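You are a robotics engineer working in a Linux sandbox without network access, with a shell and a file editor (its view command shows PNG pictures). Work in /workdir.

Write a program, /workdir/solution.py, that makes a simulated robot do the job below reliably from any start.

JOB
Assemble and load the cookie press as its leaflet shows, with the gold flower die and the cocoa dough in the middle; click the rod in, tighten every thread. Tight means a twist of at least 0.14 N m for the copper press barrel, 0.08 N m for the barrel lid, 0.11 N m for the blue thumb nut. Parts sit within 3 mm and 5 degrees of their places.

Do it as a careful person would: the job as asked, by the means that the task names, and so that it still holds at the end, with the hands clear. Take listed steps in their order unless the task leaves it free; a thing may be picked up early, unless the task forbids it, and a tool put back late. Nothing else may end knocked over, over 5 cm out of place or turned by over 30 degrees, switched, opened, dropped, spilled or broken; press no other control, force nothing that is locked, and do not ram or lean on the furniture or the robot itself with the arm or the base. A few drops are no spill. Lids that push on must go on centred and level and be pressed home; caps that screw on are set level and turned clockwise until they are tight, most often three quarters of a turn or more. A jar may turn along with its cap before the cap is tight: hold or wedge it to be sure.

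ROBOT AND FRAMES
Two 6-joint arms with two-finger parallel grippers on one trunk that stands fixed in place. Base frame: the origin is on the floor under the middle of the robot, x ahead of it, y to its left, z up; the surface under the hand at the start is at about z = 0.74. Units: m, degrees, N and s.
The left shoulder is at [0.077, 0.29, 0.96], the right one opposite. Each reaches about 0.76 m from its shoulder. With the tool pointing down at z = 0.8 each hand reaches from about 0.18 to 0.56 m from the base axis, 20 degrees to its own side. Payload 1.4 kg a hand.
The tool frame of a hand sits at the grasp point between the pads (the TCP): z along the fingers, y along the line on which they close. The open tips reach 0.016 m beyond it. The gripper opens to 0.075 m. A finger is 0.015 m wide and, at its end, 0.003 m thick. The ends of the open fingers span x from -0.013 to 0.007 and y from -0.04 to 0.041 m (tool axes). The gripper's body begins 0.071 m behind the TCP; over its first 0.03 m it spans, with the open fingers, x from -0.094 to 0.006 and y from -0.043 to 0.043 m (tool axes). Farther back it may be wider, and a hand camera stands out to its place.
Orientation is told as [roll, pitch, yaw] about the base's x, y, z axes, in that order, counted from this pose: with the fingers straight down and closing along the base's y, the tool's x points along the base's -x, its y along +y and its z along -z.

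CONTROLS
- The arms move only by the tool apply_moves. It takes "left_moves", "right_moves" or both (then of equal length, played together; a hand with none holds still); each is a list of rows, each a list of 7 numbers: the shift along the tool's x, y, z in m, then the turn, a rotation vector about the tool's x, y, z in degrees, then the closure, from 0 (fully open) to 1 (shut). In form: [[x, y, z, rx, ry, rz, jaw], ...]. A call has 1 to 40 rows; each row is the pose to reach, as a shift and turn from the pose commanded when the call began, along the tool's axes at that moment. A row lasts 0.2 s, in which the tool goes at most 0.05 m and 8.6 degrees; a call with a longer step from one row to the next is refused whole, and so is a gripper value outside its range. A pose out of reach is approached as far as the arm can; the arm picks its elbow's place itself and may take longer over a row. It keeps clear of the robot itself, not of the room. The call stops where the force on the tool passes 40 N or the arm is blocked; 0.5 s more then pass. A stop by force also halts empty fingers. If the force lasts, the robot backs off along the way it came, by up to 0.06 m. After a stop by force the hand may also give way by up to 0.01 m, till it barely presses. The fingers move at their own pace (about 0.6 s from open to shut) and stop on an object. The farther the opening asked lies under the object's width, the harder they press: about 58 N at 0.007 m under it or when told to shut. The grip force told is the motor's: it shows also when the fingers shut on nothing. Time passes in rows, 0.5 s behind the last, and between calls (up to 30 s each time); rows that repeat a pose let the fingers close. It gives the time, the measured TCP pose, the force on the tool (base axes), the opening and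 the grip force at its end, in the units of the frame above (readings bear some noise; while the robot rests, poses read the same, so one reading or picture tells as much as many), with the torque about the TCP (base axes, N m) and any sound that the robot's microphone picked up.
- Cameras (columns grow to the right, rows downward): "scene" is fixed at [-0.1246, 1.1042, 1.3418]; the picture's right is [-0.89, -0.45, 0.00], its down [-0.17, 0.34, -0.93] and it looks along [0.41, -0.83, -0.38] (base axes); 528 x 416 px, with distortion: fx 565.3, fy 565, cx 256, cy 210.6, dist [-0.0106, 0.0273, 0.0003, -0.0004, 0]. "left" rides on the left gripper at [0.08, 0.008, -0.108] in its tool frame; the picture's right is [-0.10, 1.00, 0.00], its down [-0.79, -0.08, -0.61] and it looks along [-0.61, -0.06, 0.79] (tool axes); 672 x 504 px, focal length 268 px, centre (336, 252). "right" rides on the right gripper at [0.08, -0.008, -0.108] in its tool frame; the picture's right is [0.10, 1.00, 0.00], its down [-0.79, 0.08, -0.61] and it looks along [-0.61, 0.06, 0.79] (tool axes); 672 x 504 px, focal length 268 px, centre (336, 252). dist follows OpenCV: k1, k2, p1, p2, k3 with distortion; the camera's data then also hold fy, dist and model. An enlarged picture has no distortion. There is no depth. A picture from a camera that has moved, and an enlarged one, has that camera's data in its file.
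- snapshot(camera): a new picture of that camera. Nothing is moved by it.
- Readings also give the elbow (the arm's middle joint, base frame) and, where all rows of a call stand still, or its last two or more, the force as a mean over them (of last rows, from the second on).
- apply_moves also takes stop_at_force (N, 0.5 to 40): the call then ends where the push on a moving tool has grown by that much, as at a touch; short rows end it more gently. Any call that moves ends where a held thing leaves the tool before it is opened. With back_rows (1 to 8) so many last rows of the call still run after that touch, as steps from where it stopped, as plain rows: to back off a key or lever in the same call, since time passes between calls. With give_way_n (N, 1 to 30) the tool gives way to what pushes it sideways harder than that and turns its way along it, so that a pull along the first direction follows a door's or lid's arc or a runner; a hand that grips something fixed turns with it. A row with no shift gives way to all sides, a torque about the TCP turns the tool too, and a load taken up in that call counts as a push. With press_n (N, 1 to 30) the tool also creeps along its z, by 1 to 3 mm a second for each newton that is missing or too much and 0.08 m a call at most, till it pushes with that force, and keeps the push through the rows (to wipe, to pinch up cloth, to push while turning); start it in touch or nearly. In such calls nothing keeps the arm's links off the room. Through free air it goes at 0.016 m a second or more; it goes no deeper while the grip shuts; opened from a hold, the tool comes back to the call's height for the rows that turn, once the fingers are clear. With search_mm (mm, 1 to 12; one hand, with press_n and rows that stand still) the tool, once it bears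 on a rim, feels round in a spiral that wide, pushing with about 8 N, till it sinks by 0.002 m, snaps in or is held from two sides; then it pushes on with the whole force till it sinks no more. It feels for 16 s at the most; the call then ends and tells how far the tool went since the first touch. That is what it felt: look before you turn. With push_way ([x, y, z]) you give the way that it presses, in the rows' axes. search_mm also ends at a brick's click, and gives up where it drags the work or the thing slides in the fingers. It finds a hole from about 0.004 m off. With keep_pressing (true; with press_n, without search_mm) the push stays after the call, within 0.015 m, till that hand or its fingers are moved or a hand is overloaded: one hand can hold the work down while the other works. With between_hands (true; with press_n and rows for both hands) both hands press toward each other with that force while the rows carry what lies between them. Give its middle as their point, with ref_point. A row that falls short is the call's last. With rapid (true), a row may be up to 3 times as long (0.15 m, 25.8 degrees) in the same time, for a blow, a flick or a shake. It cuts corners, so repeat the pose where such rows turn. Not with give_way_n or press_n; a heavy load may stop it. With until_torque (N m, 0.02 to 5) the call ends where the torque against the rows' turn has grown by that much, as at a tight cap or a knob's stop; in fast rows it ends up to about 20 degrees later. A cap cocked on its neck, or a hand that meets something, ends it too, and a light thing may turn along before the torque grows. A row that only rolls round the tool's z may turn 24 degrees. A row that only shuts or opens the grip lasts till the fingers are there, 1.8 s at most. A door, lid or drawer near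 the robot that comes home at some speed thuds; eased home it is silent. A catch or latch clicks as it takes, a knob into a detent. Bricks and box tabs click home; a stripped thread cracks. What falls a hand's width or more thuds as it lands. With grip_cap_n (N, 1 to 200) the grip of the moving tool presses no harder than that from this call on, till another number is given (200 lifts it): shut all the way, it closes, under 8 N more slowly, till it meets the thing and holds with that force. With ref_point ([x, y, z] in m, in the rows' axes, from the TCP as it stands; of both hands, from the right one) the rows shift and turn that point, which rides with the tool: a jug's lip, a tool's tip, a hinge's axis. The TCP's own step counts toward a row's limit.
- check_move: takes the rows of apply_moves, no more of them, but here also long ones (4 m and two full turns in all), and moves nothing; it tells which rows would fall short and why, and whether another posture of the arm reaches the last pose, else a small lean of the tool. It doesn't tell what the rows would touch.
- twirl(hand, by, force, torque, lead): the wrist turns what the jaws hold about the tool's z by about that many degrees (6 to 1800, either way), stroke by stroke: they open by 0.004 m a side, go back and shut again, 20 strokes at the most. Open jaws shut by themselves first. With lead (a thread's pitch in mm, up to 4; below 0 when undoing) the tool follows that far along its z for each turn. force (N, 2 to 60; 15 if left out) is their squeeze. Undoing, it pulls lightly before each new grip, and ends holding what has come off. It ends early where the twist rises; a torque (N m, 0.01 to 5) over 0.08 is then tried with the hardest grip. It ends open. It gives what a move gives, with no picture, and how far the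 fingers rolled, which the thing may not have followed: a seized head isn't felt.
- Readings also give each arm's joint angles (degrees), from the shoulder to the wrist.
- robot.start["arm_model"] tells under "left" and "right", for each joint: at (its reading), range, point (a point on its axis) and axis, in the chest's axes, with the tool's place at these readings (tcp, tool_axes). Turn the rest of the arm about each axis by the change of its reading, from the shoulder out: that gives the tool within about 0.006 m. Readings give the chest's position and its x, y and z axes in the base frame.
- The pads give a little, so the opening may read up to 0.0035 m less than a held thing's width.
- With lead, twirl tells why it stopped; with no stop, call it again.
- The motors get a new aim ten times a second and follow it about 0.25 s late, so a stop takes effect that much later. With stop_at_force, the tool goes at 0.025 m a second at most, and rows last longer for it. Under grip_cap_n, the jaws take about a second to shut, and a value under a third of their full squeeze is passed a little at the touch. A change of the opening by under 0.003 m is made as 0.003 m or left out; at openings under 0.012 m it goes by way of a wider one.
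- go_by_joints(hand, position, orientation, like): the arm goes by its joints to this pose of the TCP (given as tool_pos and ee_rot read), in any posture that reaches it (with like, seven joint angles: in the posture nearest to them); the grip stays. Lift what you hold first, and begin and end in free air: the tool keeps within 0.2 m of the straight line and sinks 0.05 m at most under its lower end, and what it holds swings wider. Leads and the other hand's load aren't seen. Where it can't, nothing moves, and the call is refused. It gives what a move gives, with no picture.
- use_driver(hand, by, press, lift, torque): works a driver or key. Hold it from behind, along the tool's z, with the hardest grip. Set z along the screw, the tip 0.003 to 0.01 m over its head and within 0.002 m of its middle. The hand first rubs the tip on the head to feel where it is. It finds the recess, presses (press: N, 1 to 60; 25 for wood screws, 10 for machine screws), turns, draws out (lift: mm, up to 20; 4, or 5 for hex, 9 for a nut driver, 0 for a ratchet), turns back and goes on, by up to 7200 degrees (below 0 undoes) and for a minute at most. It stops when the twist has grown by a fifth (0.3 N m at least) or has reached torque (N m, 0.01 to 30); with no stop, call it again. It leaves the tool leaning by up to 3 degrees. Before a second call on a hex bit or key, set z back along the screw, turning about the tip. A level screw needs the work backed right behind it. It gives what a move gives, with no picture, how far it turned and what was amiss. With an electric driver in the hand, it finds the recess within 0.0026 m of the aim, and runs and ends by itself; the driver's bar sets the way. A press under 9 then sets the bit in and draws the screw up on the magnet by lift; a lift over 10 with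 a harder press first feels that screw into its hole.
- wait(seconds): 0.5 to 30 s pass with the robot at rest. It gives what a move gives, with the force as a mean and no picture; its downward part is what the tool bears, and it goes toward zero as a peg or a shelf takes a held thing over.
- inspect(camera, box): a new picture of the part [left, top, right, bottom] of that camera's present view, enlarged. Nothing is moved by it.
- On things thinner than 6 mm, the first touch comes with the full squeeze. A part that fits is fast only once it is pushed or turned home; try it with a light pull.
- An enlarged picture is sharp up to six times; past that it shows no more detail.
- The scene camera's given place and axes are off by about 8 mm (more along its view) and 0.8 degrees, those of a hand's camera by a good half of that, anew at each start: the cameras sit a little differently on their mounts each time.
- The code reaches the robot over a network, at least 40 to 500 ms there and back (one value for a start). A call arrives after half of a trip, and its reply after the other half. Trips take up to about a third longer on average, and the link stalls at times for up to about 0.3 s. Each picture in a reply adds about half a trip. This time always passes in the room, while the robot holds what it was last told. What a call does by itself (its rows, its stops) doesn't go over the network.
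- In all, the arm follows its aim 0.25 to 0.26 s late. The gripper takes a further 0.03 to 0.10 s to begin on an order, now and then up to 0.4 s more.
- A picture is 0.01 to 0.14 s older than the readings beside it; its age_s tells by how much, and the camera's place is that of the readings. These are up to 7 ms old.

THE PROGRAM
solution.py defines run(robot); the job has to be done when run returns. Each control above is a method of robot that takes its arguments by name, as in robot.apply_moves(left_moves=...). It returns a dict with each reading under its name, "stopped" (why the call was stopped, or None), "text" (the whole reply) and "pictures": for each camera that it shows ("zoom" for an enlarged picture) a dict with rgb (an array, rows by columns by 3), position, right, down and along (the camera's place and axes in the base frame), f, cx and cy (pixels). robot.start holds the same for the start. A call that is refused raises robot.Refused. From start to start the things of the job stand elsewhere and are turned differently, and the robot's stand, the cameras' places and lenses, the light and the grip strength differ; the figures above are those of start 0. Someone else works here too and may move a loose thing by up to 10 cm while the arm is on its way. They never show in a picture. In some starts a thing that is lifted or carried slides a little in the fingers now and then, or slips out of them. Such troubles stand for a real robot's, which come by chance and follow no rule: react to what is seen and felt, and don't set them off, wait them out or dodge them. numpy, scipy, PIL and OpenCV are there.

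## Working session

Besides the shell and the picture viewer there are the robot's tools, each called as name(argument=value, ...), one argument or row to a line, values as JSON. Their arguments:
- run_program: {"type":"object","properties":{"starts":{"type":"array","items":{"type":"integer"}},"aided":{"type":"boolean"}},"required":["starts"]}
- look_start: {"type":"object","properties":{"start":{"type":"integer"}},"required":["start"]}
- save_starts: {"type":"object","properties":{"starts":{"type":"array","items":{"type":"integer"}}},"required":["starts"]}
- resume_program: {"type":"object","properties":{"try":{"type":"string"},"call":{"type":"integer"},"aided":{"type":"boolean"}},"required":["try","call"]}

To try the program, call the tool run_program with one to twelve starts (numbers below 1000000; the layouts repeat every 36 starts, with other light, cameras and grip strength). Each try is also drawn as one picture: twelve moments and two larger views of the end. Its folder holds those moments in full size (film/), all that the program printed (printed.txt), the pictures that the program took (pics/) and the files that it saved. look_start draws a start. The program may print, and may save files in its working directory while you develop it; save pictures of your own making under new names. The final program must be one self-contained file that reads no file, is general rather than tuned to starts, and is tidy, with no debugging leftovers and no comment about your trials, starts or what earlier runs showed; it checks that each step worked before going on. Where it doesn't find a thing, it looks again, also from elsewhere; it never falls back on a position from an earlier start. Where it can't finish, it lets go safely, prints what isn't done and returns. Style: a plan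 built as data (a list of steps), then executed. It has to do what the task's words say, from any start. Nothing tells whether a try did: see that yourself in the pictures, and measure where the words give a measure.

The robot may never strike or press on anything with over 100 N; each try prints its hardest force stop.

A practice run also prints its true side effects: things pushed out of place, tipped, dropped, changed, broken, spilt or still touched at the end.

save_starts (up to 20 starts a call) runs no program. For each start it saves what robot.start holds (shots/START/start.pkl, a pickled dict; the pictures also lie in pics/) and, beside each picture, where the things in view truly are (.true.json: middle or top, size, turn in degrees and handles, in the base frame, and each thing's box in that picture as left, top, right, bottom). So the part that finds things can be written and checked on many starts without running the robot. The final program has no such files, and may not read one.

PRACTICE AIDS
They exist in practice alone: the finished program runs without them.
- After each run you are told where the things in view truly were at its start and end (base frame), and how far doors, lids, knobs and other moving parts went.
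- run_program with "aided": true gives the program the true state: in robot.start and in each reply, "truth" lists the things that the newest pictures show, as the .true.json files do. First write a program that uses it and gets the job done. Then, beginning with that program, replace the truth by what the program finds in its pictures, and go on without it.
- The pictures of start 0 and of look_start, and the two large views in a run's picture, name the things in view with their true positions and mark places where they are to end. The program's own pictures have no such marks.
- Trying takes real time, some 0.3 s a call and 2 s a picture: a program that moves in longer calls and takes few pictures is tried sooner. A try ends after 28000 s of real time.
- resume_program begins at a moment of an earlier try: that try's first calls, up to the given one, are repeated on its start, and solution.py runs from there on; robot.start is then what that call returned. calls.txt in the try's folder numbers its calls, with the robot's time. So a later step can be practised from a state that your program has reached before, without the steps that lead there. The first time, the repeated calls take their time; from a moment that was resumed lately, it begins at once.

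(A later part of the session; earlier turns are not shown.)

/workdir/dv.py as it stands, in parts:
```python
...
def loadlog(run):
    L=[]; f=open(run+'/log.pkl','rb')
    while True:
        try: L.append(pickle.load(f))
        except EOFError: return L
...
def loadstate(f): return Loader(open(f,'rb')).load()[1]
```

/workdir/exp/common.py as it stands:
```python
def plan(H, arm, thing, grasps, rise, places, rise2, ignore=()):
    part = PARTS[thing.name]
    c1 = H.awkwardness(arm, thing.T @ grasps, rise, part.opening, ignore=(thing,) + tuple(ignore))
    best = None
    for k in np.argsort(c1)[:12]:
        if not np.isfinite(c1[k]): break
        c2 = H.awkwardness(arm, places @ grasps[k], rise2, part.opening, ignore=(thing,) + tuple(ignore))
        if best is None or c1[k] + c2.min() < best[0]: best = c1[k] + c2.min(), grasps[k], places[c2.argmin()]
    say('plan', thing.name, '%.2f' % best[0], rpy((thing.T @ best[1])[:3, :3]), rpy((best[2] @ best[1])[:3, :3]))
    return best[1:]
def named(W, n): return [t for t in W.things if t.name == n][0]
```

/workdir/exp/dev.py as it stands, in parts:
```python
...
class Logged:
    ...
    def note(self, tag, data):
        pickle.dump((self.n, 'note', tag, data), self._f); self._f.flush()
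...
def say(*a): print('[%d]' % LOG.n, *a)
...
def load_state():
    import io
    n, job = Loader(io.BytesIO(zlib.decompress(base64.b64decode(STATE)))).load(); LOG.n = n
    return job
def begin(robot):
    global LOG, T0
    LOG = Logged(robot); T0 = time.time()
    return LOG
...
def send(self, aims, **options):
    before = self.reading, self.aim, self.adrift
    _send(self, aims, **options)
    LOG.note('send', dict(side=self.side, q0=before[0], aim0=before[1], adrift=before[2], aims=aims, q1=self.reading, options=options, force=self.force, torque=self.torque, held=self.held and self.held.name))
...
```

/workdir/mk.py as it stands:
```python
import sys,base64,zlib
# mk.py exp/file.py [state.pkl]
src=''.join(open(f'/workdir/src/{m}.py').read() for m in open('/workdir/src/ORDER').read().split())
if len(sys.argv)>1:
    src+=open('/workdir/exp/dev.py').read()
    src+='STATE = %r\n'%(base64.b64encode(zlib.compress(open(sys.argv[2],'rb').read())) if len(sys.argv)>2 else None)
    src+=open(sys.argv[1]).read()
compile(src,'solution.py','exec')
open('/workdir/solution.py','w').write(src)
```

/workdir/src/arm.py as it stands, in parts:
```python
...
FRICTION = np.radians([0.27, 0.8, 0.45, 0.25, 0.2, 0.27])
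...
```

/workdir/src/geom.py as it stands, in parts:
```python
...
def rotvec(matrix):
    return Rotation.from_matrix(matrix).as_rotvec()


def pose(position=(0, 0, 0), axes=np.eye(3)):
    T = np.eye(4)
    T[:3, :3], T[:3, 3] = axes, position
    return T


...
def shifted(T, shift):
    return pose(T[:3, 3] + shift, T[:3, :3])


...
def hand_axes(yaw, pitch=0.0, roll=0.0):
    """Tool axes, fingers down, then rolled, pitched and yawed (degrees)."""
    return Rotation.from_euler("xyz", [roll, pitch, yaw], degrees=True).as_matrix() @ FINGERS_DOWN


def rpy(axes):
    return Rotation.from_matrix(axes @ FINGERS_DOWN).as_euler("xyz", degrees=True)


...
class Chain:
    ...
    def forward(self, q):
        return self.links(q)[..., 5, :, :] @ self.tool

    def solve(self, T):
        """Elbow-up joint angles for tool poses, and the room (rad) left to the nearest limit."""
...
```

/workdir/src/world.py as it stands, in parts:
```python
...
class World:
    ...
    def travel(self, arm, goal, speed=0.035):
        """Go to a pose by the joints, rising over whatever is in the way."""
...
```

View /workdir/v/a.png

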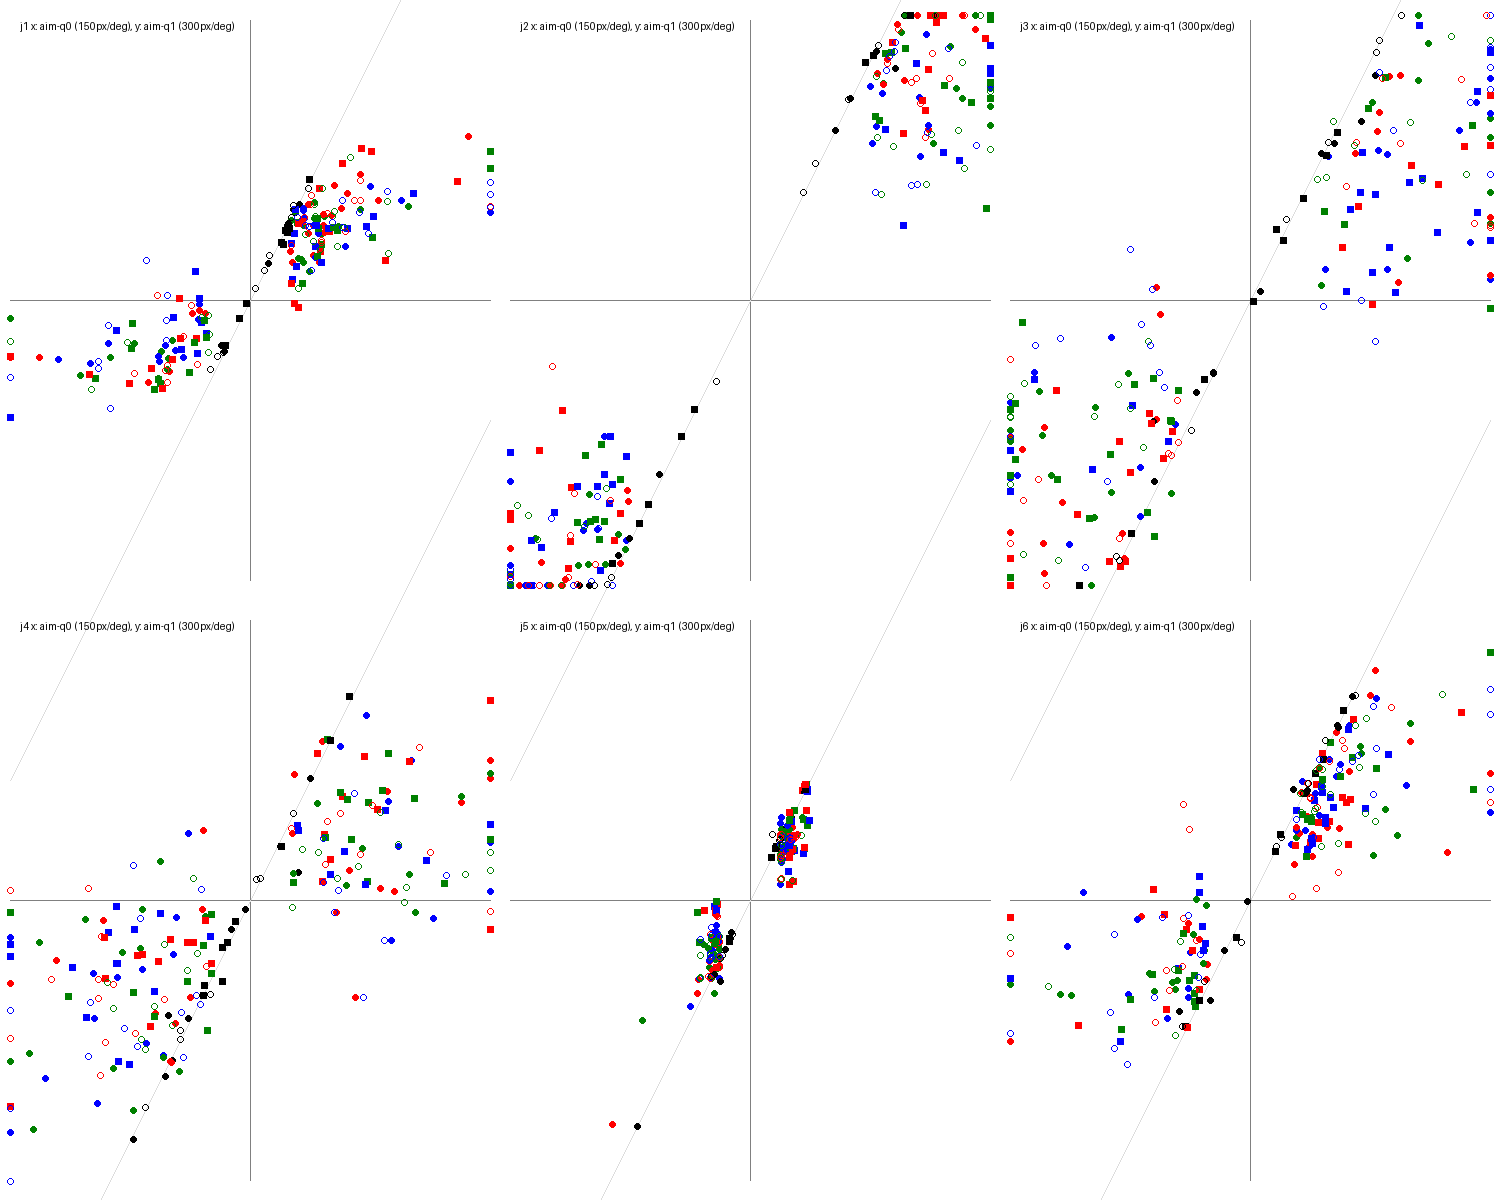

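```bash
cd /workdir && cat > t10.py <<'E'
from dv import *
L=loadlog('runs/014_start0'); S=[l[3] for l in L if l[1]=='note' and l[2]=='send']
c=loadstate('runs/012_start0/state_die.pkl').world.left.chain
seg=-1; R=[]
for s in S:
    if len(s['aims'])>9: seg+=1; continue
    if len(s['aims'])==2: continue
    R.append((seg,len(s['aims']),s['q0'],s['aim0'],s['aims'][-1],s['q1'],s['force']))
for g in range(3):
    E=[r for r in R if r[0]==g]; q0,a0,a1,q1=(np.array([r[k] for r in E]) for k in (2,3,4,5)); n=np.array([r[1] for r in E])
    way=np.sign(a1-q0); lag=np.degrees(a1-q1)
    d=np.array([np.polyfit(way[:,j],lag[:,j],1) for j in range(6)]); res=lag-d[:,0]*way-d[:,1]
    print('seg',g,'q',np.degrees(q0[0]),'\n d',d[:,0],'b',d[:,1],'sd',res.std(0)); print(np.corrcoef(res.T))
    P=c.forward(q1); Q=c.forward(q1+np.radians(res)); dp=(Q[:,:3,3]-P[:,:3,3])*1000; dr=np.degrees(rotvec(Q[:,:3,:3]@P[:,:3,:3].transpose(0,2,1)))
    print(' cart sd',dp.std(0),dr.std(0),'autocorr',[round(np.corrcoef(res[1:,j],res[:-1,j])[0,1],2) for j in range(6)])
    # regress on this move's and the last move's command change and directions
    X=np.c_[way,np.degrees(a1-a0).clip(-3,3),np.ones(len(way))]
    B=np.linalg.lstsq(X,lag,rcond=None)[0]; print(' regress sd',(lag-X@B).std(0)); print(B.T)
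    if g==1:
        for k in range(22): print(n[k],np.degrees(a1-q0)[k],lag[k],dp[k])
E
python3 t10.py
```

```text
seg 0 q [  5.32  40.28  79.13  57.38  57.48 -80.93] 
 d [0.21 0.85 0.53 0.26 0.21 0.28] b [ 0.05 -0.05 -0.06 -0.05 -0.01  0.07] sd [0.08 0.21 0.3  0.25 0.09 0.15]
[[ 1.    0.17 -0.29  0.24 -0.01  0.11]
 [ 0.17  1.   -0.41  0.3   0.02  0.02]
 [-0.29 -0.41  1.   -0.59  0.05  0.01]
 [ 0.24  0.3  -0.59  1.   -0.08 -0.31]
 [-0.01  0.02  0.05 -0.08  1.    0.32]
 [ 0.11  0.02  0.01 -0.31  0.32  1.  ]]
 cart sd [1.19 0.71 1.55] [0.09 0.28 0.14] autocorr [np.float64(-0.16), np.float64(0.04), np.float64(-0.02), np.float64(0.12), np.float64(0.33), np.float64(0.23)]
 regress sd [0.07 0.15 0.25 0.2  0.08 0.13]
[[ 0.16  0.02 -0.03  0.    0.01  0.04  0.01 -0.01  0.01 -0.   -0.02  0.01  0.05]
 [ 0.12  0.65 -0.11  0.07  0.04 -0.02 -0.25  0.11  0.01 -0.11 -0.2   0.12 -0.08]
 [ 0.1  -0.05  0.36 -0.09 -0.01 -0.08 -0.07 -0.07  0.06  0.1   0.05  0.07 -0.1 ]
 [-0.16  0.08 -0.14  0.13 -0.02  0.13  0.27  0.02  0.1   0.08  0.1  -0.24 -0.06]
 [-0.    0.01 -0.01 -0.03  0.23 -0.02  0.06  0.    0.02  0.03 -0.09 -0.   -0.  ]
 [ 0.12 -0.    0.03  0.04  0.05  0.18 -0.17  0.02  0.02  0.02 -0.1   0.18  0.07]]
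seg 1 q [ 20.25  22.06 106.5   51.5   91.5    2.55] 
 d [0.2  0.74 0.47 0.25 0.17 0.28] b [ 0.04  0.02 -0.09  0.01  0.07  0.06] sd [0.12 0.2  0.24 0.16 0.08 0.15]
[[ 1.   -0.11  0.04 -0.03  0.37  0.43]
 [-0.11  1.   -0.61  0.49  0.01  0.24]
 [ 0.04 -0.61  1.   -0.72 -0.24 -0.11]
 [-0.03  0.49 -0.72  1.    0.14  0.2 ]
 [ 0.37  0.01 -0.24  0.14  1.    0.33]
 [ 0.43  0.24 -0.11  0.2   0.33  1.  ]]
 cart sd [0.95 0.66 0.83] [0.1  0.2  0.14] autocorr [np.float64(0.1), np.float64(0.14), np.float64(0.03), np.float64(0.11), np.float64(0.41), np.float64(0.22)]
 regress sd [0.1  0.16 0.17 0.14 0.06 0.13]
[[ 0.11  0.    0.04  0.01  0.01  0.03  0.11 -0.01 -0.03 -0.01 -0.03 -0.02  0.05]
 [ 0.09  0.59 -0.03 -0.    0.12 -0.04 -0.03  0.12  0.05  0.05 -0.41 -0.04 -0.03]
 [-0.12 -0.03  0.34 -0.11 -0.09  0.05  0.07 -0.06  0.03  0.01  0.32  0.05 -0.07]
 [-0.01 -0.02 -0.02  0.21  0.08 -0.01  0.06  0.06  0.04  0.05 -0.17 -0.05 -0.01]
 [-0.    0.03  0.04  0.    0.25 -0.03  0.04 -0.02 -0.04 -0.01 -0.25  0.01  0.05]
 [ 0.   -0.03 -0.   -0.03  0.06  0.23  0.04 -0.   -0.    0.03 -0.16  0.04  0.05]]
1 [ 1.38  1.26 -4.28  4.    0.35  1.41] [ 0.39  1.22 -1.13  0.67  0.36  0.62] [ 0.65 -0.97 -0.1 ]
3 [-1.03  1.6   2.42 -2.86  0.36 -0.8 ] [-0.26  0.94 -0.03 -0.04  0.38 -0.33] [1.59 0.49 0.58]
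8 [ 0.27 -1.3   1.52 -0.94  0.38 -0.34] [ 0.19 -0.71  0.29 -0.11  0.36  0.08] [0.12 0.41 0.31]
1 [-0.36  1.57 -1.95  1.06  0.36  0.61] [-0.13  0.87 -0.86  0.46  0.38  0.34] [ 0.83 -0.06  0.59]
3 [ 0.45 -1.15  0.63  0.29  0.38  0.38] [ 0.24 -0.74  0.25  0.06  0.39  0.27] [ 1.7  -0.1   0.36]
8 [-0.33 -0.97  0.93 -0.89  0.39 -0.3 ] [-0.07 -0.58  0.17 -0.02  0.36 -0.15] [ 0.04 -0.19  0.15]
1 [ 0.47  0.95 -0.94  0.76  0.36  0.4 ] [ 0.16  0.86 -0.87  0.48  0.38  0.19] [1.08 0.61 0.7 ]
3 [-0.4   0.86 -1.28  0.88  0.38 -0.37] [-0.24  0.6  -0.6   0.36  0.38 -0.31] [0.39 0.82 1.02]
8 [ 0.3  -0.93  0.74 -0.63  0.38 -0.31] [ 0.22 -0.68  0.36 -0.31  0.37 -0.09] [ 0.46  0.23 -0.19]
1 [ 0.46  0.82 -0.87  0.61  0.37  0.69] [ 0.37  0.81 -0.89  0.34  0.38  0.6 ] [ 1.31 -0.97  0.86]
3 [ 0.31 -0.99 -0.53 -0.31  0.38  0.54] [ 0.3  -0.48 -0.4  -0.15  0.25  0.53] [-1.71  0.22 -1.59]
8 [ 0.31  3.58  0.82 -2.93  0.25  0.54] [ 0.11  0.85  0.09 -0.19  0.18  0.34] [1.49 0.01 0.47]
1 [-0.8  -2.64 -1.29  2.69 -0.22 -0.57] [-0.28 -1.02 -0.3  -0.1  -0.02 -0.05] [0.71 0.49 0.41]
3 [ 0.45 -0.86 -0.64 -0.42  0.38  0.68] [ 0.14 -0.6  -0.26 -0.27  0.25  0.47] [-1.56  1.08 -1.56]
8 [-0.46 -1.02  0.75  0.54  0.25  0.41] [-0.16 -0.62  0.49  0.08  0.17  0.21] [-0.17 -0.03 -0.99]
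1 [-0.47 -1.19  1.62 -0.97 -0.23 -0.64] [ 0.01 -0.81  0.51 -0.12 -0.04  0.04] [-1.37 -0.48  0.07]
3 [ 0.81  0.9  -0.64  0.52  0.36  0.84] [ 0.21  0.82 -0.79  0.53  0.27  0.44] [0.19 0.14 0.65]
8 [-0.29  1.39 -1.73  0.9   0.27  0.48] [-0.11  0.47 -0.5   0.3   0.18  0.36] [-0.11 -0.42  1.32]
1 [ 0.53 -1.21 -0.67  0.54 -0.22  0.46] [ 0.23 -0.9  -0.38  0.13 -0.12  0.26] [-0.22  0.14  0.21]
3 [ 0.32 -1.    0.9  -0.64  0.28  0.35] [ 0.26 -0.8   0.74 -0.39  0.16  0.29] [-1.41  0.26 -0.9 ]
8 [-0.51  1.11  0.64 -0.6  -0.24 -0.48] [-0.06  0.79  0.03 -0.05 -0.02 -0.23] [ 1.09 -0.74  1.12]
1 [ 0.81  1.02 -1.15  0.5   0.38  0.64] [ 0.49  0.56 -0.72  0.22  0.3   0.32] [ 1.02 -1.6   1.48]
seg 2 q [21.24 20.1  85.5  74.92 91.71 43.56] 
 d [0.21 0.78 0.5  0.22 0.17 0.3 ] b [ 0.06 -0.09  0.07 -0.1  -0.01  0.09] sd [0.1  0.2  0.29 0.19 0.05 0.18]
[[ 1.    0.04  0.05 -0.07  0.26  0.46]
 [ 0.04  1.   -0.61  0.44 -0.01 -0.03]
 [ 0.05 -0.61  1.   -0.77 -0.06  0.07]
 [-0.07  0.44 -0.77  1.    0.07  0.01]
 [ 0.26 -0.01 -0.06  0.07  1.    0.41]
 [ 0.46 -0.03  0.07  0.01  0.41  1.  ]]
 cart sd [0.8  0.61 1.02] [0.08 0.19 0.16] autocorr [np.float64(0.06), np.float64(0.05), np.float64(0.33), np.float64(0.21), np.float64(0.16), np.float64(0.18)]
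 regress sd [0.08 0.16 0.26 0.19 0.05 0.14]
[[ 0.17 -0.01 -0.01  0.02  0.02  0.03  0.06  0.02  0.04  0.04  0.05 -0.02  0.06]
 [-0.03  0.54 -0.03  0.06 -0.    0.01  0.12  0.17  0.07 -0.01  0.03 -0.1  -0.08]
 [-0.06  0.03  0.37 -0.08 -0.04  0.1   0.1  -0.06  0.07  0.06 -0.   -0.14  0.05]
 [ 0.06 -0.   -0.04  0.19  0.04 -0.05 -0.04  0.03  0.07  0.08 -0.04  0.04 -0.1 ]
 [ 0.01 -0.   -0.01  0.02  0.16 -0.01 -0.01  0.01  0.   -0.01  0.06  0.02 -0.01]
 [ 0.18 -0.09 -0.09  0.03  0.03  0.15 -0.24  0.05  0.08  0.01  0.05  0.26  0.09]]
```

```bash
cd /workdir && for r in 007 008 010; do grep -c . runs/${r}_start0/printed.txt; done; cut -c1-130 runs/008_start0/printed.txt | head -75
```

```text
49
56
5
4.2 wait err [-3.7  2.9  1.4] q [-0.25 -0.91  1.08  0.02 -0.2   0.45] [-2.8, 1.6, 0.3] 
5.1 hold1 err [-3.6  2.9  1.4] q [-0.26 -0.89  1.06  0.03 -0.2   0.44] [-3.1, 1.5, 0.1] 
6.7 hold5 err [-3.5  2.7  1.5] q [-0.24 -0.86  0.98  0.07 -0.2   0.46] [-3.4, 1.3, 0.2] 
11.4 hold20 err [-3.1  2.3  1.3] q [-0.22 -0.82  0.95 -0.04 -0.2   0.48] [-2.2, 1.6, -1.0] 
12.4 jaw err [-0.8  1.   1.8] q [-0.23 -0.45  0.25  0.1  -0.2   0.47] [-1.9, 2.1, -1.8] 
13.5 jaw err [-0.4  0.7  1.7] q [-0.22 -0.43  0.23  0.   -0.2   0.48] [-0.7, 0.7, 0.0] 
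15.1 hold5 err [-0.4  0.7  1.7] q [-0.22 -0.43  0.23  0.   -0.2   0.48] [-0.4, 0.3, 0.3] 
16.2 away err [-0.9  0.5  1.9] q [-0.13 -0.69  0.56 -0.26 -0.22  0.17] [-2.6, 0.9, 0.0] 
19.9 back slow err [ 0.7  0.8 -2.2] q [-0.24  0.72 -0.48  0.35 -0.21 -0.24] [2.4, -0.5, 0.2] 
21.1 hold err [ 0.6  0.8 -2.1] q [-0.23  0.7  -0.47  0.36 -0.21 -0.23] [2.2, -0.6, -0.1] 
22.1 away err [-1.8 -3.9  1.6] q [ 0.53 -0.51  0.34 -0.32 -0.13  0.73] [-3.6, 2.0, -1.5] 
25.8 back slow err [ 0.9  0.9 -3.1] q [-0.27  0.79 -0.38  0.18 -0.21 -0.27] [2.2, -1.4, -0.5] 
27.1 hold err [ 0.8  0.9 -3.1] q [-0.26  0.78 -0.35  0.17 -0.21 -0.26] [2.0, -0.6, 0.2] 
28.1 away err [-4.  -1.8  2.6] q [ 0.4  -1.33  1.36 -0.62 -0.13  0.6 ] [-4.1, 1.6, -1.0] 
31.8 back slow err [ 1.3  1.  -3.2] q [-0.31  0.86 -0.46  0.2  -0.21 -0.31] [3.5, -1.4, 0.1] 
33.0 hold err [ 1.2  1.  -3.3] q [-0.3   0.85 -0.42  0.16 -0.21 -0.3 ] [1.6, -1.4, 0.6] 
34.1 away err [-2.1 -2.1  2.3] q [ 0.32 -0.99  0.89 -0.59 -0.14  0.52] [-4.1, 1.3, -2.1] 
35.2 back err [ 0.5  1.2 -3.5] q [-0.26  0.51  0.11 -0.22 -0.2  -0.36] [3.8, -3.2, 0.3] 
40.0 tiny wiggle 0.2 err [ 0.   0.9 -3.4] q [-0.19  0.54  0.06 -0.1  -0.2  -0.29] [1.2, 0.1, 0.1] 
41.1 away err [-1.3 -1.2  2.8] q [ 0.16 -0.62  0.25 -0.03 -0.12  0.36] [-4.5, 1.8, -1.2] 
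42.1 back err [ 0.7 -1.6 -2.9] q [ 0.07  1.03 -0.79  0.35 -0.21 -0.03] [2.7, -1.7, 1.3] 
47.0 tiny wiggle 0.2 err [ 0.  -0.6 -3.4] q [-0.01  0.71 -0.2  -0.01 -0.21 -0.01] [0.9, -1.5, -0.2] 
48.0 away err [-0.6 -0.4  1.9] q [ 0.01 -0.74  0.61 -0.46 -0.14  0.21] [-3.9, 1.9, -0.2] 
49.1 back err [ 2.   2.3 -5.2] q [-0.51  0.85  0.   -0.36 -0.2  -0.61] [3.2, -1.6, 1.1] 
54.0 tiny wiggle 1 err [-0.6  0.8 -3.6] q [-0.14  0.45  0.25 -0.2  -0.21 -0.14] [0.8, 0.6, -1.7] 
55.0 away err [-2.9 -0.7  0.5] q [ 0.2  -0.96  1.31 -0.74 -0.12  0.4 ] [-4.9, 1.5, -1.0] 
56.1 back err [ 1.3  1.9 -3.7] q [-0.41  0.69 -0.1  -0.09 -0.2  -0.51] [4.1, -1.3, 0.1] 
60.9 tiny wiggle 1 err [ 0.   0.5 -2.8] q [-0.15  0.36  0.15 -0.22 -0.2  -0.15] [1.9, -0.6, 0.1] 
62.0 away err [-2.  -2.1  3.5] q [ 0.31 -0.79  0.34 -0.04 -0.13  0.51] [-4.2, 0.6, -0.5] 
63.0 back err [ 0.7  3.6 -1.5] q [-0.58  0.28  0.01  0.2  -0.2  -0.68] [3.5, -1.0, 0.2] 
67.9 dither err [ 1.9 -1.5  1. ] q [ 0.08 -0.09 -0.2  -0.31  0.11  0.18] [3.5, -1.1, -0.4] 
69.0 away err [-1.8 -1.6  0.8] q [ 0.31 -0.75  0.89 -0.65  0.07  0.61] [-3.9, 1.8, -1.1] 
70.0 back err [ 0.3  0.9 -3.2] q [-0.14  0.59 -0.06 -0.03 -0.01 -0.14] [3.4, -1.2, 0.8] 
74.9 dither err [ 0.1  0.2 -0.1] q [-0.04  0.    0.02 -0.02  0.    0.06] [-0.6, 0.6, -0.6] 
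75.9 away err [-2.3 -1.5  1.4] q [ 0.33 -0.68  0.68 -0.31  0.08  0.63] [-4.1, 1.8, -0.2] 
77.0 back err [ 1.5  0.4 -2.8] q [-0.16  1.05 -0.82  0.47 -0.01 -0.16] [3.1, -1.9, 0.5] 
81.9 dither err [ 1.9 -0.7  2.3] q [-0.01 -0.14 -0.4   0.05  0.11 -0.01] [0.4, 0.5, 1.0] 
82.9 away err [-2.7  0.4 -0.3] q [ 0.13 -0.82  1.31 -0.69  0.09  0.33] [-4.9, 1.4, -0.2] 
84.0 back err [ 1.1  1.7 -3.1] q [-0.24  0.94 -0.56  0.42  0.09 -0.34] [5.3, -2.7, -0.4] 
88.9 dither err [-1.1 -0.9 -2.1] q [ 0.2   0.19  0.24 -0.23 -0.    0.1 ] [-1.6, 1.4, -0.2] 
90.0 away err [-3.6 -0.8  0.2] q [ 0.32 -0.9   1.31 -0.62  0.09  0.72] [-3.8, 0.3, -1.6] 
91.2 back err [ 1.3  0.  -4.8] q [-0.1   1.25 -0.64  0.19 -0.01 -0.1 ] [4.4, -1.9, -0.1] 
92.1 fb err [0.1 0.5 1.6] q [-0.07 -0.3   0.05  0.05  0.   -0.07] [3.7, -1.8, -0.5] 
92.9 fb err [-0.2  0.4  1.1] q [-0.03 -0.33  0.2  -0.08  0.   -0.03] [3.7, -2.1, 0.7] 
93.8 fb err [-1.2  0.7  0.3] q [ 0.04 -0.32  0.42 -0.09  0.1   0.04] [-1.8, 1.7, -1.0] 
94.7 fb err [-0.8  0.2  0.7] q [ 0.04 -0.3   0.28 -0.08  0.    0.04] [-2.0, 1.4, -1.3] 
95.5 fb err [-0.4 -0.1  1.2] q [ 0.04 -0.31  0.16 -0.05  0.    0.04] [-1.4, 2.0, -1.4] 
96.3 fb err [ 0.3 -0.4  1.3] q [ 0.03 -0.25  0.02 -0.07  0.    0.03] [-1.2, 0.6, -0.2] 
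97.4 away err [-2.5 -0.7  2.7] q [ 0.25 -1.04  0.91 -0.37  0.07  0.45] [-4.4, 1.1, -1.2] 
98.5 back err [ 0.   0.5 -2.8] q [-0.05  0.46  0.02 -0.08 -0.   -0.15] [3.1, -1.1, 0.2] 
99.3 fb err [-0.5  0.7 -2.5] q [-0.03  0.43  0.02  0.05 -0.01 -0.23] [0.9, -0.3, -0.6] 
100.4 fb err [-0.1 -0.5  1. ] q [ 0.06 -0.2   0.04 -0.04  0.    0.16] [4.2, -1.8, -0.2] 
101.2 fb err [ 0.2 -0.5  1.1] q [ 0.03 -0.25  0.06 -0.12  0.01  0.23] [2.4, -1.0, -0.1] 
102.1 fb err [-0.6  0.4  1.4] q [-0.03 -0.13 -0.11  0.34 -0.    0.17] [-1.5, 1.1, -0.9] 
103.0 fb err [ 0.3 -0.1  1.2] q [ 0.03 -0.18 -0.04  0.02  0.1   0.03] [1.5, 0.3, -0.3] 
103.8 fb err [0.1 0.1 1.1] q [-0.03 -0.14 -0.06  0.1   0.    0.07] [-0.8, 0.2, 0.1] 
```

```bash
cd /workdir && cat exp/common.py - > exp/m3.py <<'E'
def run(robot):
    robot = begin(robot); H = load_state(); W = H.world; arm = W.left; rng = np.random.default_rng(1)
    T = pose([0.345, 0.19, 0.80], hand_axes(-20, 0)); W.travel(arm, T)
    for mode in ('joints', 'force', 'long', 'one'):
        robot.note('mode', mode)
        for k in range(36):
            goal = shifted(T, rng.normal(0, 0.0015, 3)); q = arm.chain.solve(goal)[0] - arm.offsets
            way = np.sign(q - arm.reading); aim = q + way * (np.radians([.33, .95, .9, .6, .5, .55]) if mode == 'joints' else FRICTION)
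            if mode == 'joints':
                A = arm.chain.forward(aim); q0, a0 = arm.reading, arm.aim
                try: arm.note(robot.go_by_joints(hand='left', position=A[:3, 3].tolist(), orientation=rpy(A[:3, :3]).tolist()))
                except robot.Refused as e: say(e); continue
                arm.aim = aim; robot.note('send', dict(q0=q0, aim0=a0, aims=[aim], q1=arm.reading))
            elif mode == 'force': arm.send(np.linspace(arm.aim, aim, 4)[1:], stop_at_force=35)
            elif mode == 'one': arm.send(np.array([aim]))
            else: arm.send(np.array([aim + 1e-5 * (i % 2) for i in range(14)]))
E
python3 mk.py exp/m3.py runs/012_start0/state_die.pkl
cat > t10.py <<'E'
from dv import *
L=loadlog(sys.argv[1]); c=loadstate('runs/012_start0/state_die.pkl').world.left.chain
R={}; mode=None
for l in L:
    if l[1]=='note' and l[2]=='mode': mode=l[3]
    elif l[1]=='note' and l[2]=='send' and mode: s=l[3]; R.setdefault(mode,[]).append((s['q0'],s['aim0'],s['aims'][-1],s['q1']))
for g,E in R.items():
    q0,a0,a1,q1=(np.array([r[k] for r in E]) for k in range(4))
    way=np.sign(a1-q0); lag=np.degrees(a1-q1)
    d=np.array([np.polyfit(way[:,j],lag[:,j],1) for j in range(6)]); res=lag-d[:,0]*way-d[:,1]
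    P=c.forward(q1); Q=c.forward(q1+np.radians(res)); dp=(Q[:,:3,3]-P[:,:3,3])*1000
    print(g,len(E),'d',d[:,0],'b',d[:,1],'sd',res.std(0),'cart',dp.std(0))
    if len(sys.argv)>2 and g==sys.argv[2]:
        for k in range(len(E)): print(np.degrees(a1-q0)[k],np.degrees(a1-a0)[k],lag[k])
E
```

```text
(no output)
```

resume_program(
  try="012_start0",
  call=93,
)

```text
start 0: the program ran to its end; ended at 413 s after 145 calls; force stops 0; side effects: none; picture: runs/015_start0/film.png
truly, at the start (base frame, m): cookie press foot middle [0.433, 0.132, 0.756], turned 97.0 degrees; flower die middle [0.393, 0.33, 0.763], turned -88.0 degrees; honey dough round middle [0.402, -0.089, 0.759], turned -92.0 degrees; cocoa dough round middle [0.342, -0.051, 0.759], turned -92.0 degrees; honey dough round middle [0.34, -0.122, 0.759], turned -92.0 degrees; press piston middle [0.25, 0.153, 0.753], turned 9.0 degrees; press handle middle [0.322, 0.085, 0.746], turned 58.0 degrees; copper press barrel middle [0.524, 0.199, 0.765], turned -90.0 degrees; piston rod middle [0.506, -0.034, 0.795], turned -83.0 degrees; barrel lid middle [0.543, 0.08, 0.751], turned -148.0 degrees; blue thumb nut middle [0.255, 0.093, 0.748], turned -69.0 degrees; dough plate middle [0.362, -0.088, 0.746], turned -92.0 degrees; star die middle [0.313, 0.327, 0.763], turned -88.0 degrees; rod holder middle [0.506, -0.034, 0.756], turned -83.0 degrees; die holder middle [0.393, 0.33, 0.75], turned -88.0 degrees; ribbon die middle [0.473, 0.334, 0.763], turned -88.0 degrees
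truly, at the end (base frame, m): cookie press foot middle [0.345, 0.196, 0.756], turned 90.0 degrees; flower die middle [0.345, 0.196, 0.76], turned -130.0 degrees; honey dough round middle [0.402, -0.089, 0.759], turned -92.0 degrees; cocoa dough round middle [0.342, -0.051, 0.759], turned -92.0 degrees; honey dough round middle [0.34, -0.122, 0.759], turned -92.0 degrees; press piston middle [0.25, 0.153, 0.753], turned 9.0 degrees; press handle middle [0.322, 0.085, 0.746], turned 58.0 degrees; copper press barrel middle [0.524, 0.199, 0.765], turned -90.0 degrees; piston rod middle [0.506, -0.034, 0.795], turned -83.0 degrees; barrel lid middle [0.543, 0.08, 0.751], turned -148.0 degrees; blue thumb nut middle [0.255, 0.093, 0.748], turned -69.0 degrees; star die middle [0.313, 0.327, 0.763], turned -88.0 degrees; die holder middle [0.393, 0.33, 0.75], turned -88.0 degrees; ribbon die middle [0.473, 0.334, 0.763], turned -88.0 degrees; rod holder middle [0.506, -0.034, 0.756], turned -83.0 degrees; dough plate middle [0.362, -0.088, 0.746], turned -92.0 degrees
```

```bash
cd /workdir && python3 t10.py runs/015_start0 joints; sed -n '96,99p;135,137p' runs/015_start0/calls.txt
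```

```text
joints 36 d [0.25 0.78 0.51 0.29 0.31 0.31] b [-0.02 -0.05 -0.07  0.02  0.01 -0.  ] sd [0.08 0.18 0.17 0.17 0.11 0.12] cart [0.71 0.51 0.66]
[-0.61 -1.26  0.99  0.67 -0.62 -0.6 ] [-0.6  -1.74  0.85  0.8  -0.92 -1.13] [-0.36 -0.73  0.19  0.36 -0.4  -0.25]
[ 0.42 -1.17 -0.95 -1.06  0.6   0.97] [ 0.78 -0.44 -1.14 -1.42  1.    1.22] [ 0.23 -0.59 -0.71 -0.2   0.32  0.38]
[-0.42  1.54 -1.06  1.11 -0.68 -0.71] [-0.65  2.14 -0.35  1.31 -1.   -1.09] [-0.17  0.85 -0.7   0.59 -0.14 -0.06]
[ 0.54  1.07 -1.14  0.81  0.86  1.09] [ 0.71  0.22 -0.44  0.22  1.    1.15] [ 0.24  0.61 -0.59  0.39  0.68  0.49]
[ 0.37 -1.32  1.7  -1.27  0.68  0.62] [ 0.13 -1.93  2.29 -1.66  0.    0.13] [ 0.13 -0.99  0.55 -0.37  0.38  0.48]
[-0.69  1.18 -1.78  1.09 -0.62 -0.78] [-0.82  2.17 -2.32  1.45 -1.   -1.26] [-0.29  0.76 -0.56  0.23 -0.12 -0.28]
[ 0.56 -1.51  1.71 -1.08  0.88  1.01] [ 0.85 -2.27  2.28 -1.31  1.    1.29] [ 0.27 -1.08  0.62 -0.37  0.38  0.21]
[-0.8  -1.29 -1.25  1.12 -0.62 -1.29] [-1.06 -0.22 -1.87  1.49 -1.   -1.5 ] [-0.25 -0.58 -0.72  0.33 -0.24 -0.24]
[ 1.36  1.25  1.69 -1.41  0.76  1.81] [ 1.61  1.84  2.4  -1.74  1.    2.05] [ 0.3   0.87  0.45 -0.25  0.39  0.35]
[-1.05  1.16 -1.98  1.29 -0.61 -1.44] [-1.35  0.28 -2.43  1.54 -1.   -1.79] [-0.5   0.54 -0.7   0.37 -0.41 -0.49]
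[-0.42  1.41 -1.86  0.66  0.59  0.69] [ 0.08  0.87 -1.16  0.3   1.    1.18] [-0.21  0.74 -0.63  0.26  0.19  0.3 ]
[-0.61 -1.54  1.36 -0.75 -0.81 -1.2 ] [-0.39 -2.29  1.99 -1.01 -1.   -1.49] [-0.36 -1.09  0.65 -0.24 -0.33 -0.55]
[ 1.05 -1.4   1.38 -0.65  0.67  1.3 ] [ 1.41 -0.32  0.73 -0.41  1.    1.85] [ 0.28 -0.81  0.43 -0.35  0.18  0.53]
[-0.53  1.37 -1.47  0.67 -0.82 -0.72] [-0.81  2.18 -1.9   1.02 -1.   -1.25] [-0.28  0.61 -0.31 -0.1  -0.4  -0.47]
[-0.33 -1.48  1.54 -1.17  0.6   0.58] [-0.05 -2.09  1.86 -1.07  1.    1.05] [-0.15 -0.96  0.38 -0.14  0.48  0.26]
[-0.39  0.97 -1.29  0.9  -0.52 -1.08] [-0.24  1.93 -1.67  1.04 -1.   -1.34] [-0.29  0.69 -0.61  0.24 -0.32 -0.28]
[-0.53 -1.33  1.04 -0.69  0.68  0.58] [-0.24 -2.02  1.64 -0.92  1.    0.86] [-0.31 -1.18  0.74 -0.48  0.19  0.2 ]
[ 0.51 -1.35  1.37 -0.94 -0.81 -0.74] [ 0.82 -0.17  0.63 -0.46 -1.   -0.94] [ 0.19 -0.83  0.54 -0.38 -0.33 -0.36]
[ 0.45  1.37 -2.37  1.61  0.67  1.  ] [ 0.26  2.21 -2.91  2.    1.    1.36] [ 0.19  0.6  -0.3  -0.02  0.29  0.34]
[-0.35 -1.26  1.96 -1.72 -0.71 -0.64] [-0.54 -1.86  2.26 -1.7  -1.   -0.98] [-0.11 -1.09  0.46 -0.24 -0.22 -0.2 ]
[-0.46 -1.09 -1.07  0.68  0.78 -0.55] [-0.36  0.01 -1.53  0.92  1.   -0.36] [-0.24 -0.67 -0.43 -0.    0.26 -0.44]
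[ 0.53 -1.05  1.77 -1.22 -0.74  0.78] [ 0.78 -0.38  2.2  -1.22 -1.    1.22] [ 0.17 -0.58  0.29 -0.01 -0.35  0.22]
[-0.73  1.83 -1.84  1.01  0.65 -1.12] [-0.91  2.41 -2.13  1.02  1.   -1.35] [-0.37  0.97 -0.89  0.53  0.27 -0.26]
[-0.48 -1.24 -0.97  0.91 -0.73  0.73] [-0.11 -2.21 -0.08  0.38 -1.    0.99] [-0.22 -0.93 -0.25  0.29 -0.25  0.29]
[ 0.64 -1.26  1.85 -0.88  0.75 -0.61] [ 0.86 -0.33  2.1  -1.17  1.   -0.9 ] [ 0.26 -0.47  0.34 -0.18  0.25 -0.39]
[ 0.37  2.29 -2.13  0.83 -0.75  0.82] [ 0.1   2.76 -2.47  1.01 -1.    1.2 ] [ 0.2   1.01 -0.93  0.43 -0.22  0.25]
[-0.35 -1.57  1.03  0.95  0.78 -0.74] [-0.55 -2.58  1.95  0.53  1.   -0.99] [-0.13 -0.86  0.32  0.55  0.3  -0.22]
[ 0.78  1.61 -1.59 -1.13 -0.7   1.13] [ 0.9   2.47 -1.9  -1.67 -1.    1.34] [ 0.14  0.59 -0.31 -0.5  -0.45  0.09]
[-1.11 -1.47  1.51  0.84  0.55 -1.6 ] [-1.25 -2.06  1.82  1.34  1.   -1.69] [-0.17 -0.96  0.51  0.16  0.3  -0.26]
[ 0.62 -1.37 -1.09 -0.83 -0.7   0.97] [ 0.79 -0.41 -1.6  -0.99 -1.    1.23] [ 0.33 -0.73 -0.63 -0.33 -0.27  0.27]
[-0.37  1.51 -0.95  0.85  0.73 -0.86] [-0.69  2.24 -0.32  1.18  1.   -1.13] [-0.29  0.89 -0.6   0.41  0.27 -0.38]
[-0.38  0.97  2.   -1.66 -0.73  0.63] [-0.08  0.08  2.6  -2.07 -1.    1.02] [-0.27  0.69  0.25 -0.14 -0.4   0.24]
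[ 0.61 -1.25 -1.84  1.39  0.6  -0.64] [ 0.88 -1.94 -2.09  1.53  1.   -0.88] [ 0.34 -0.84 -0.81  0.35  0.27 -0.31]
[ 0.45 -1.11 -1.34  1.16 -0.73  0.9 ] [ 0.12 -0.27 -0.53  0.8  -1.    1.22] [ 0.15 -0.73 -0.52  0.53 -0.46  0.2 ]
[-0.77 -1.03  1.63 -0.71  0.54 -1.16] [-0.92 -0.31  2.15 -1.24  1.   -1.36] [-0.28 -0.66  0.39 -0.02  0.35 -0.27]
[ 0.69  2.04 -1.56 -0.67 -0.65  1.14] [ 0.97  2.71 -1.96 -0.65 -1.    1.41] [ 0.29  0.48 -0.34 -0.52 -0.24  0.44]
force 36 d [0.22 0.74 0.41 0.23 0.18 0.3 ] b [-0.01 -0.1  -0.08  0.04  0.05  0.02] sd [0.09 0.14 0.2  0.15 0.06 0.14] cart [0.84 0.64 0.69]
long 36 d [0.16 0.69 0.39 0.18 0.16 0.27] b [ 0.02 -0.15  0.01 -0.01  0.02  0.04] sd [0.08 0.21 0.23 0.14 0.05 0.11] cart [0.83 0.57 0.77]
one 36 d [0.23 0.82 0.47 0.18 0.16 0.29] b [ 0.06 -0.16 -0.05  0.11  0.03  0.13] sd [0.11 0.2  0.2  0.2  0.06 0.15] cart [0.96 0.76 0.85]
96 182.1 s go_by_joints
97 183.0 s go_by_joints
98 183.9 s go_by_joints
99 184.8 s go_by_joints
135 218.6 s apply_moves
136 219.8 s apply_moves
137 221.1 s apply_moves
```

```bash
cd /workdir && cat src/ORDER && wc -l src/*.py exp/*.py *.py && cat mk.py
```

```text
geom edges shapes arm parts world hands
   200 src/arm.py
   254 src/edges.py
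   152 src/geom.py
   134 src/hands.py
    24 src/parts.py
    32 src/shapes.py
   166 src/world.py
    11 exp/common.py
    90 exp/dev.py
    16 exp/e2.py
    20 exp/e3.py
    31 exp/e4.py
    14 exp/e5.py
    43 exp/m1.py
    35 exp/m2.py
    27 exp/m3.py
    42 camfit.py
    60 dims.py
    21 dims2.py
    28 dv.py
    40 errm.py
    37 fing.py
    39 fing2.py
    18 lay.py
     9 mk.py
    12 mont.py
  1080 solution.py
    12 t1.py
    14 t10.py
    22 t2.py
     9 t3.py
    17 t4.py
    13 t5.py
     8 t6.py
    11 t7.py
    29 t8.py
     9 t9.py
  2779 total
import sys,base64,zlib
# mk.py exp/file.py [state.pkl]
src=''.join(open(f'/workdir/src/{m}.py').read() for m in open('/workdir/src/ORDER').read().split())
if len(sys.argv)>1:
    src+=open('/workdir/exp/dev.py').read()
    src+='STATE = %r\n'%(base64.b64encode(zlib.compress(open(sys.argv[2],'rb').read())) if len(sys.argv)>2 else None)
    src+=open(sys.argv[1]).read()
compile(src,'solution.py','exec')
open('/workdir/solution.py','w').write(src)
```

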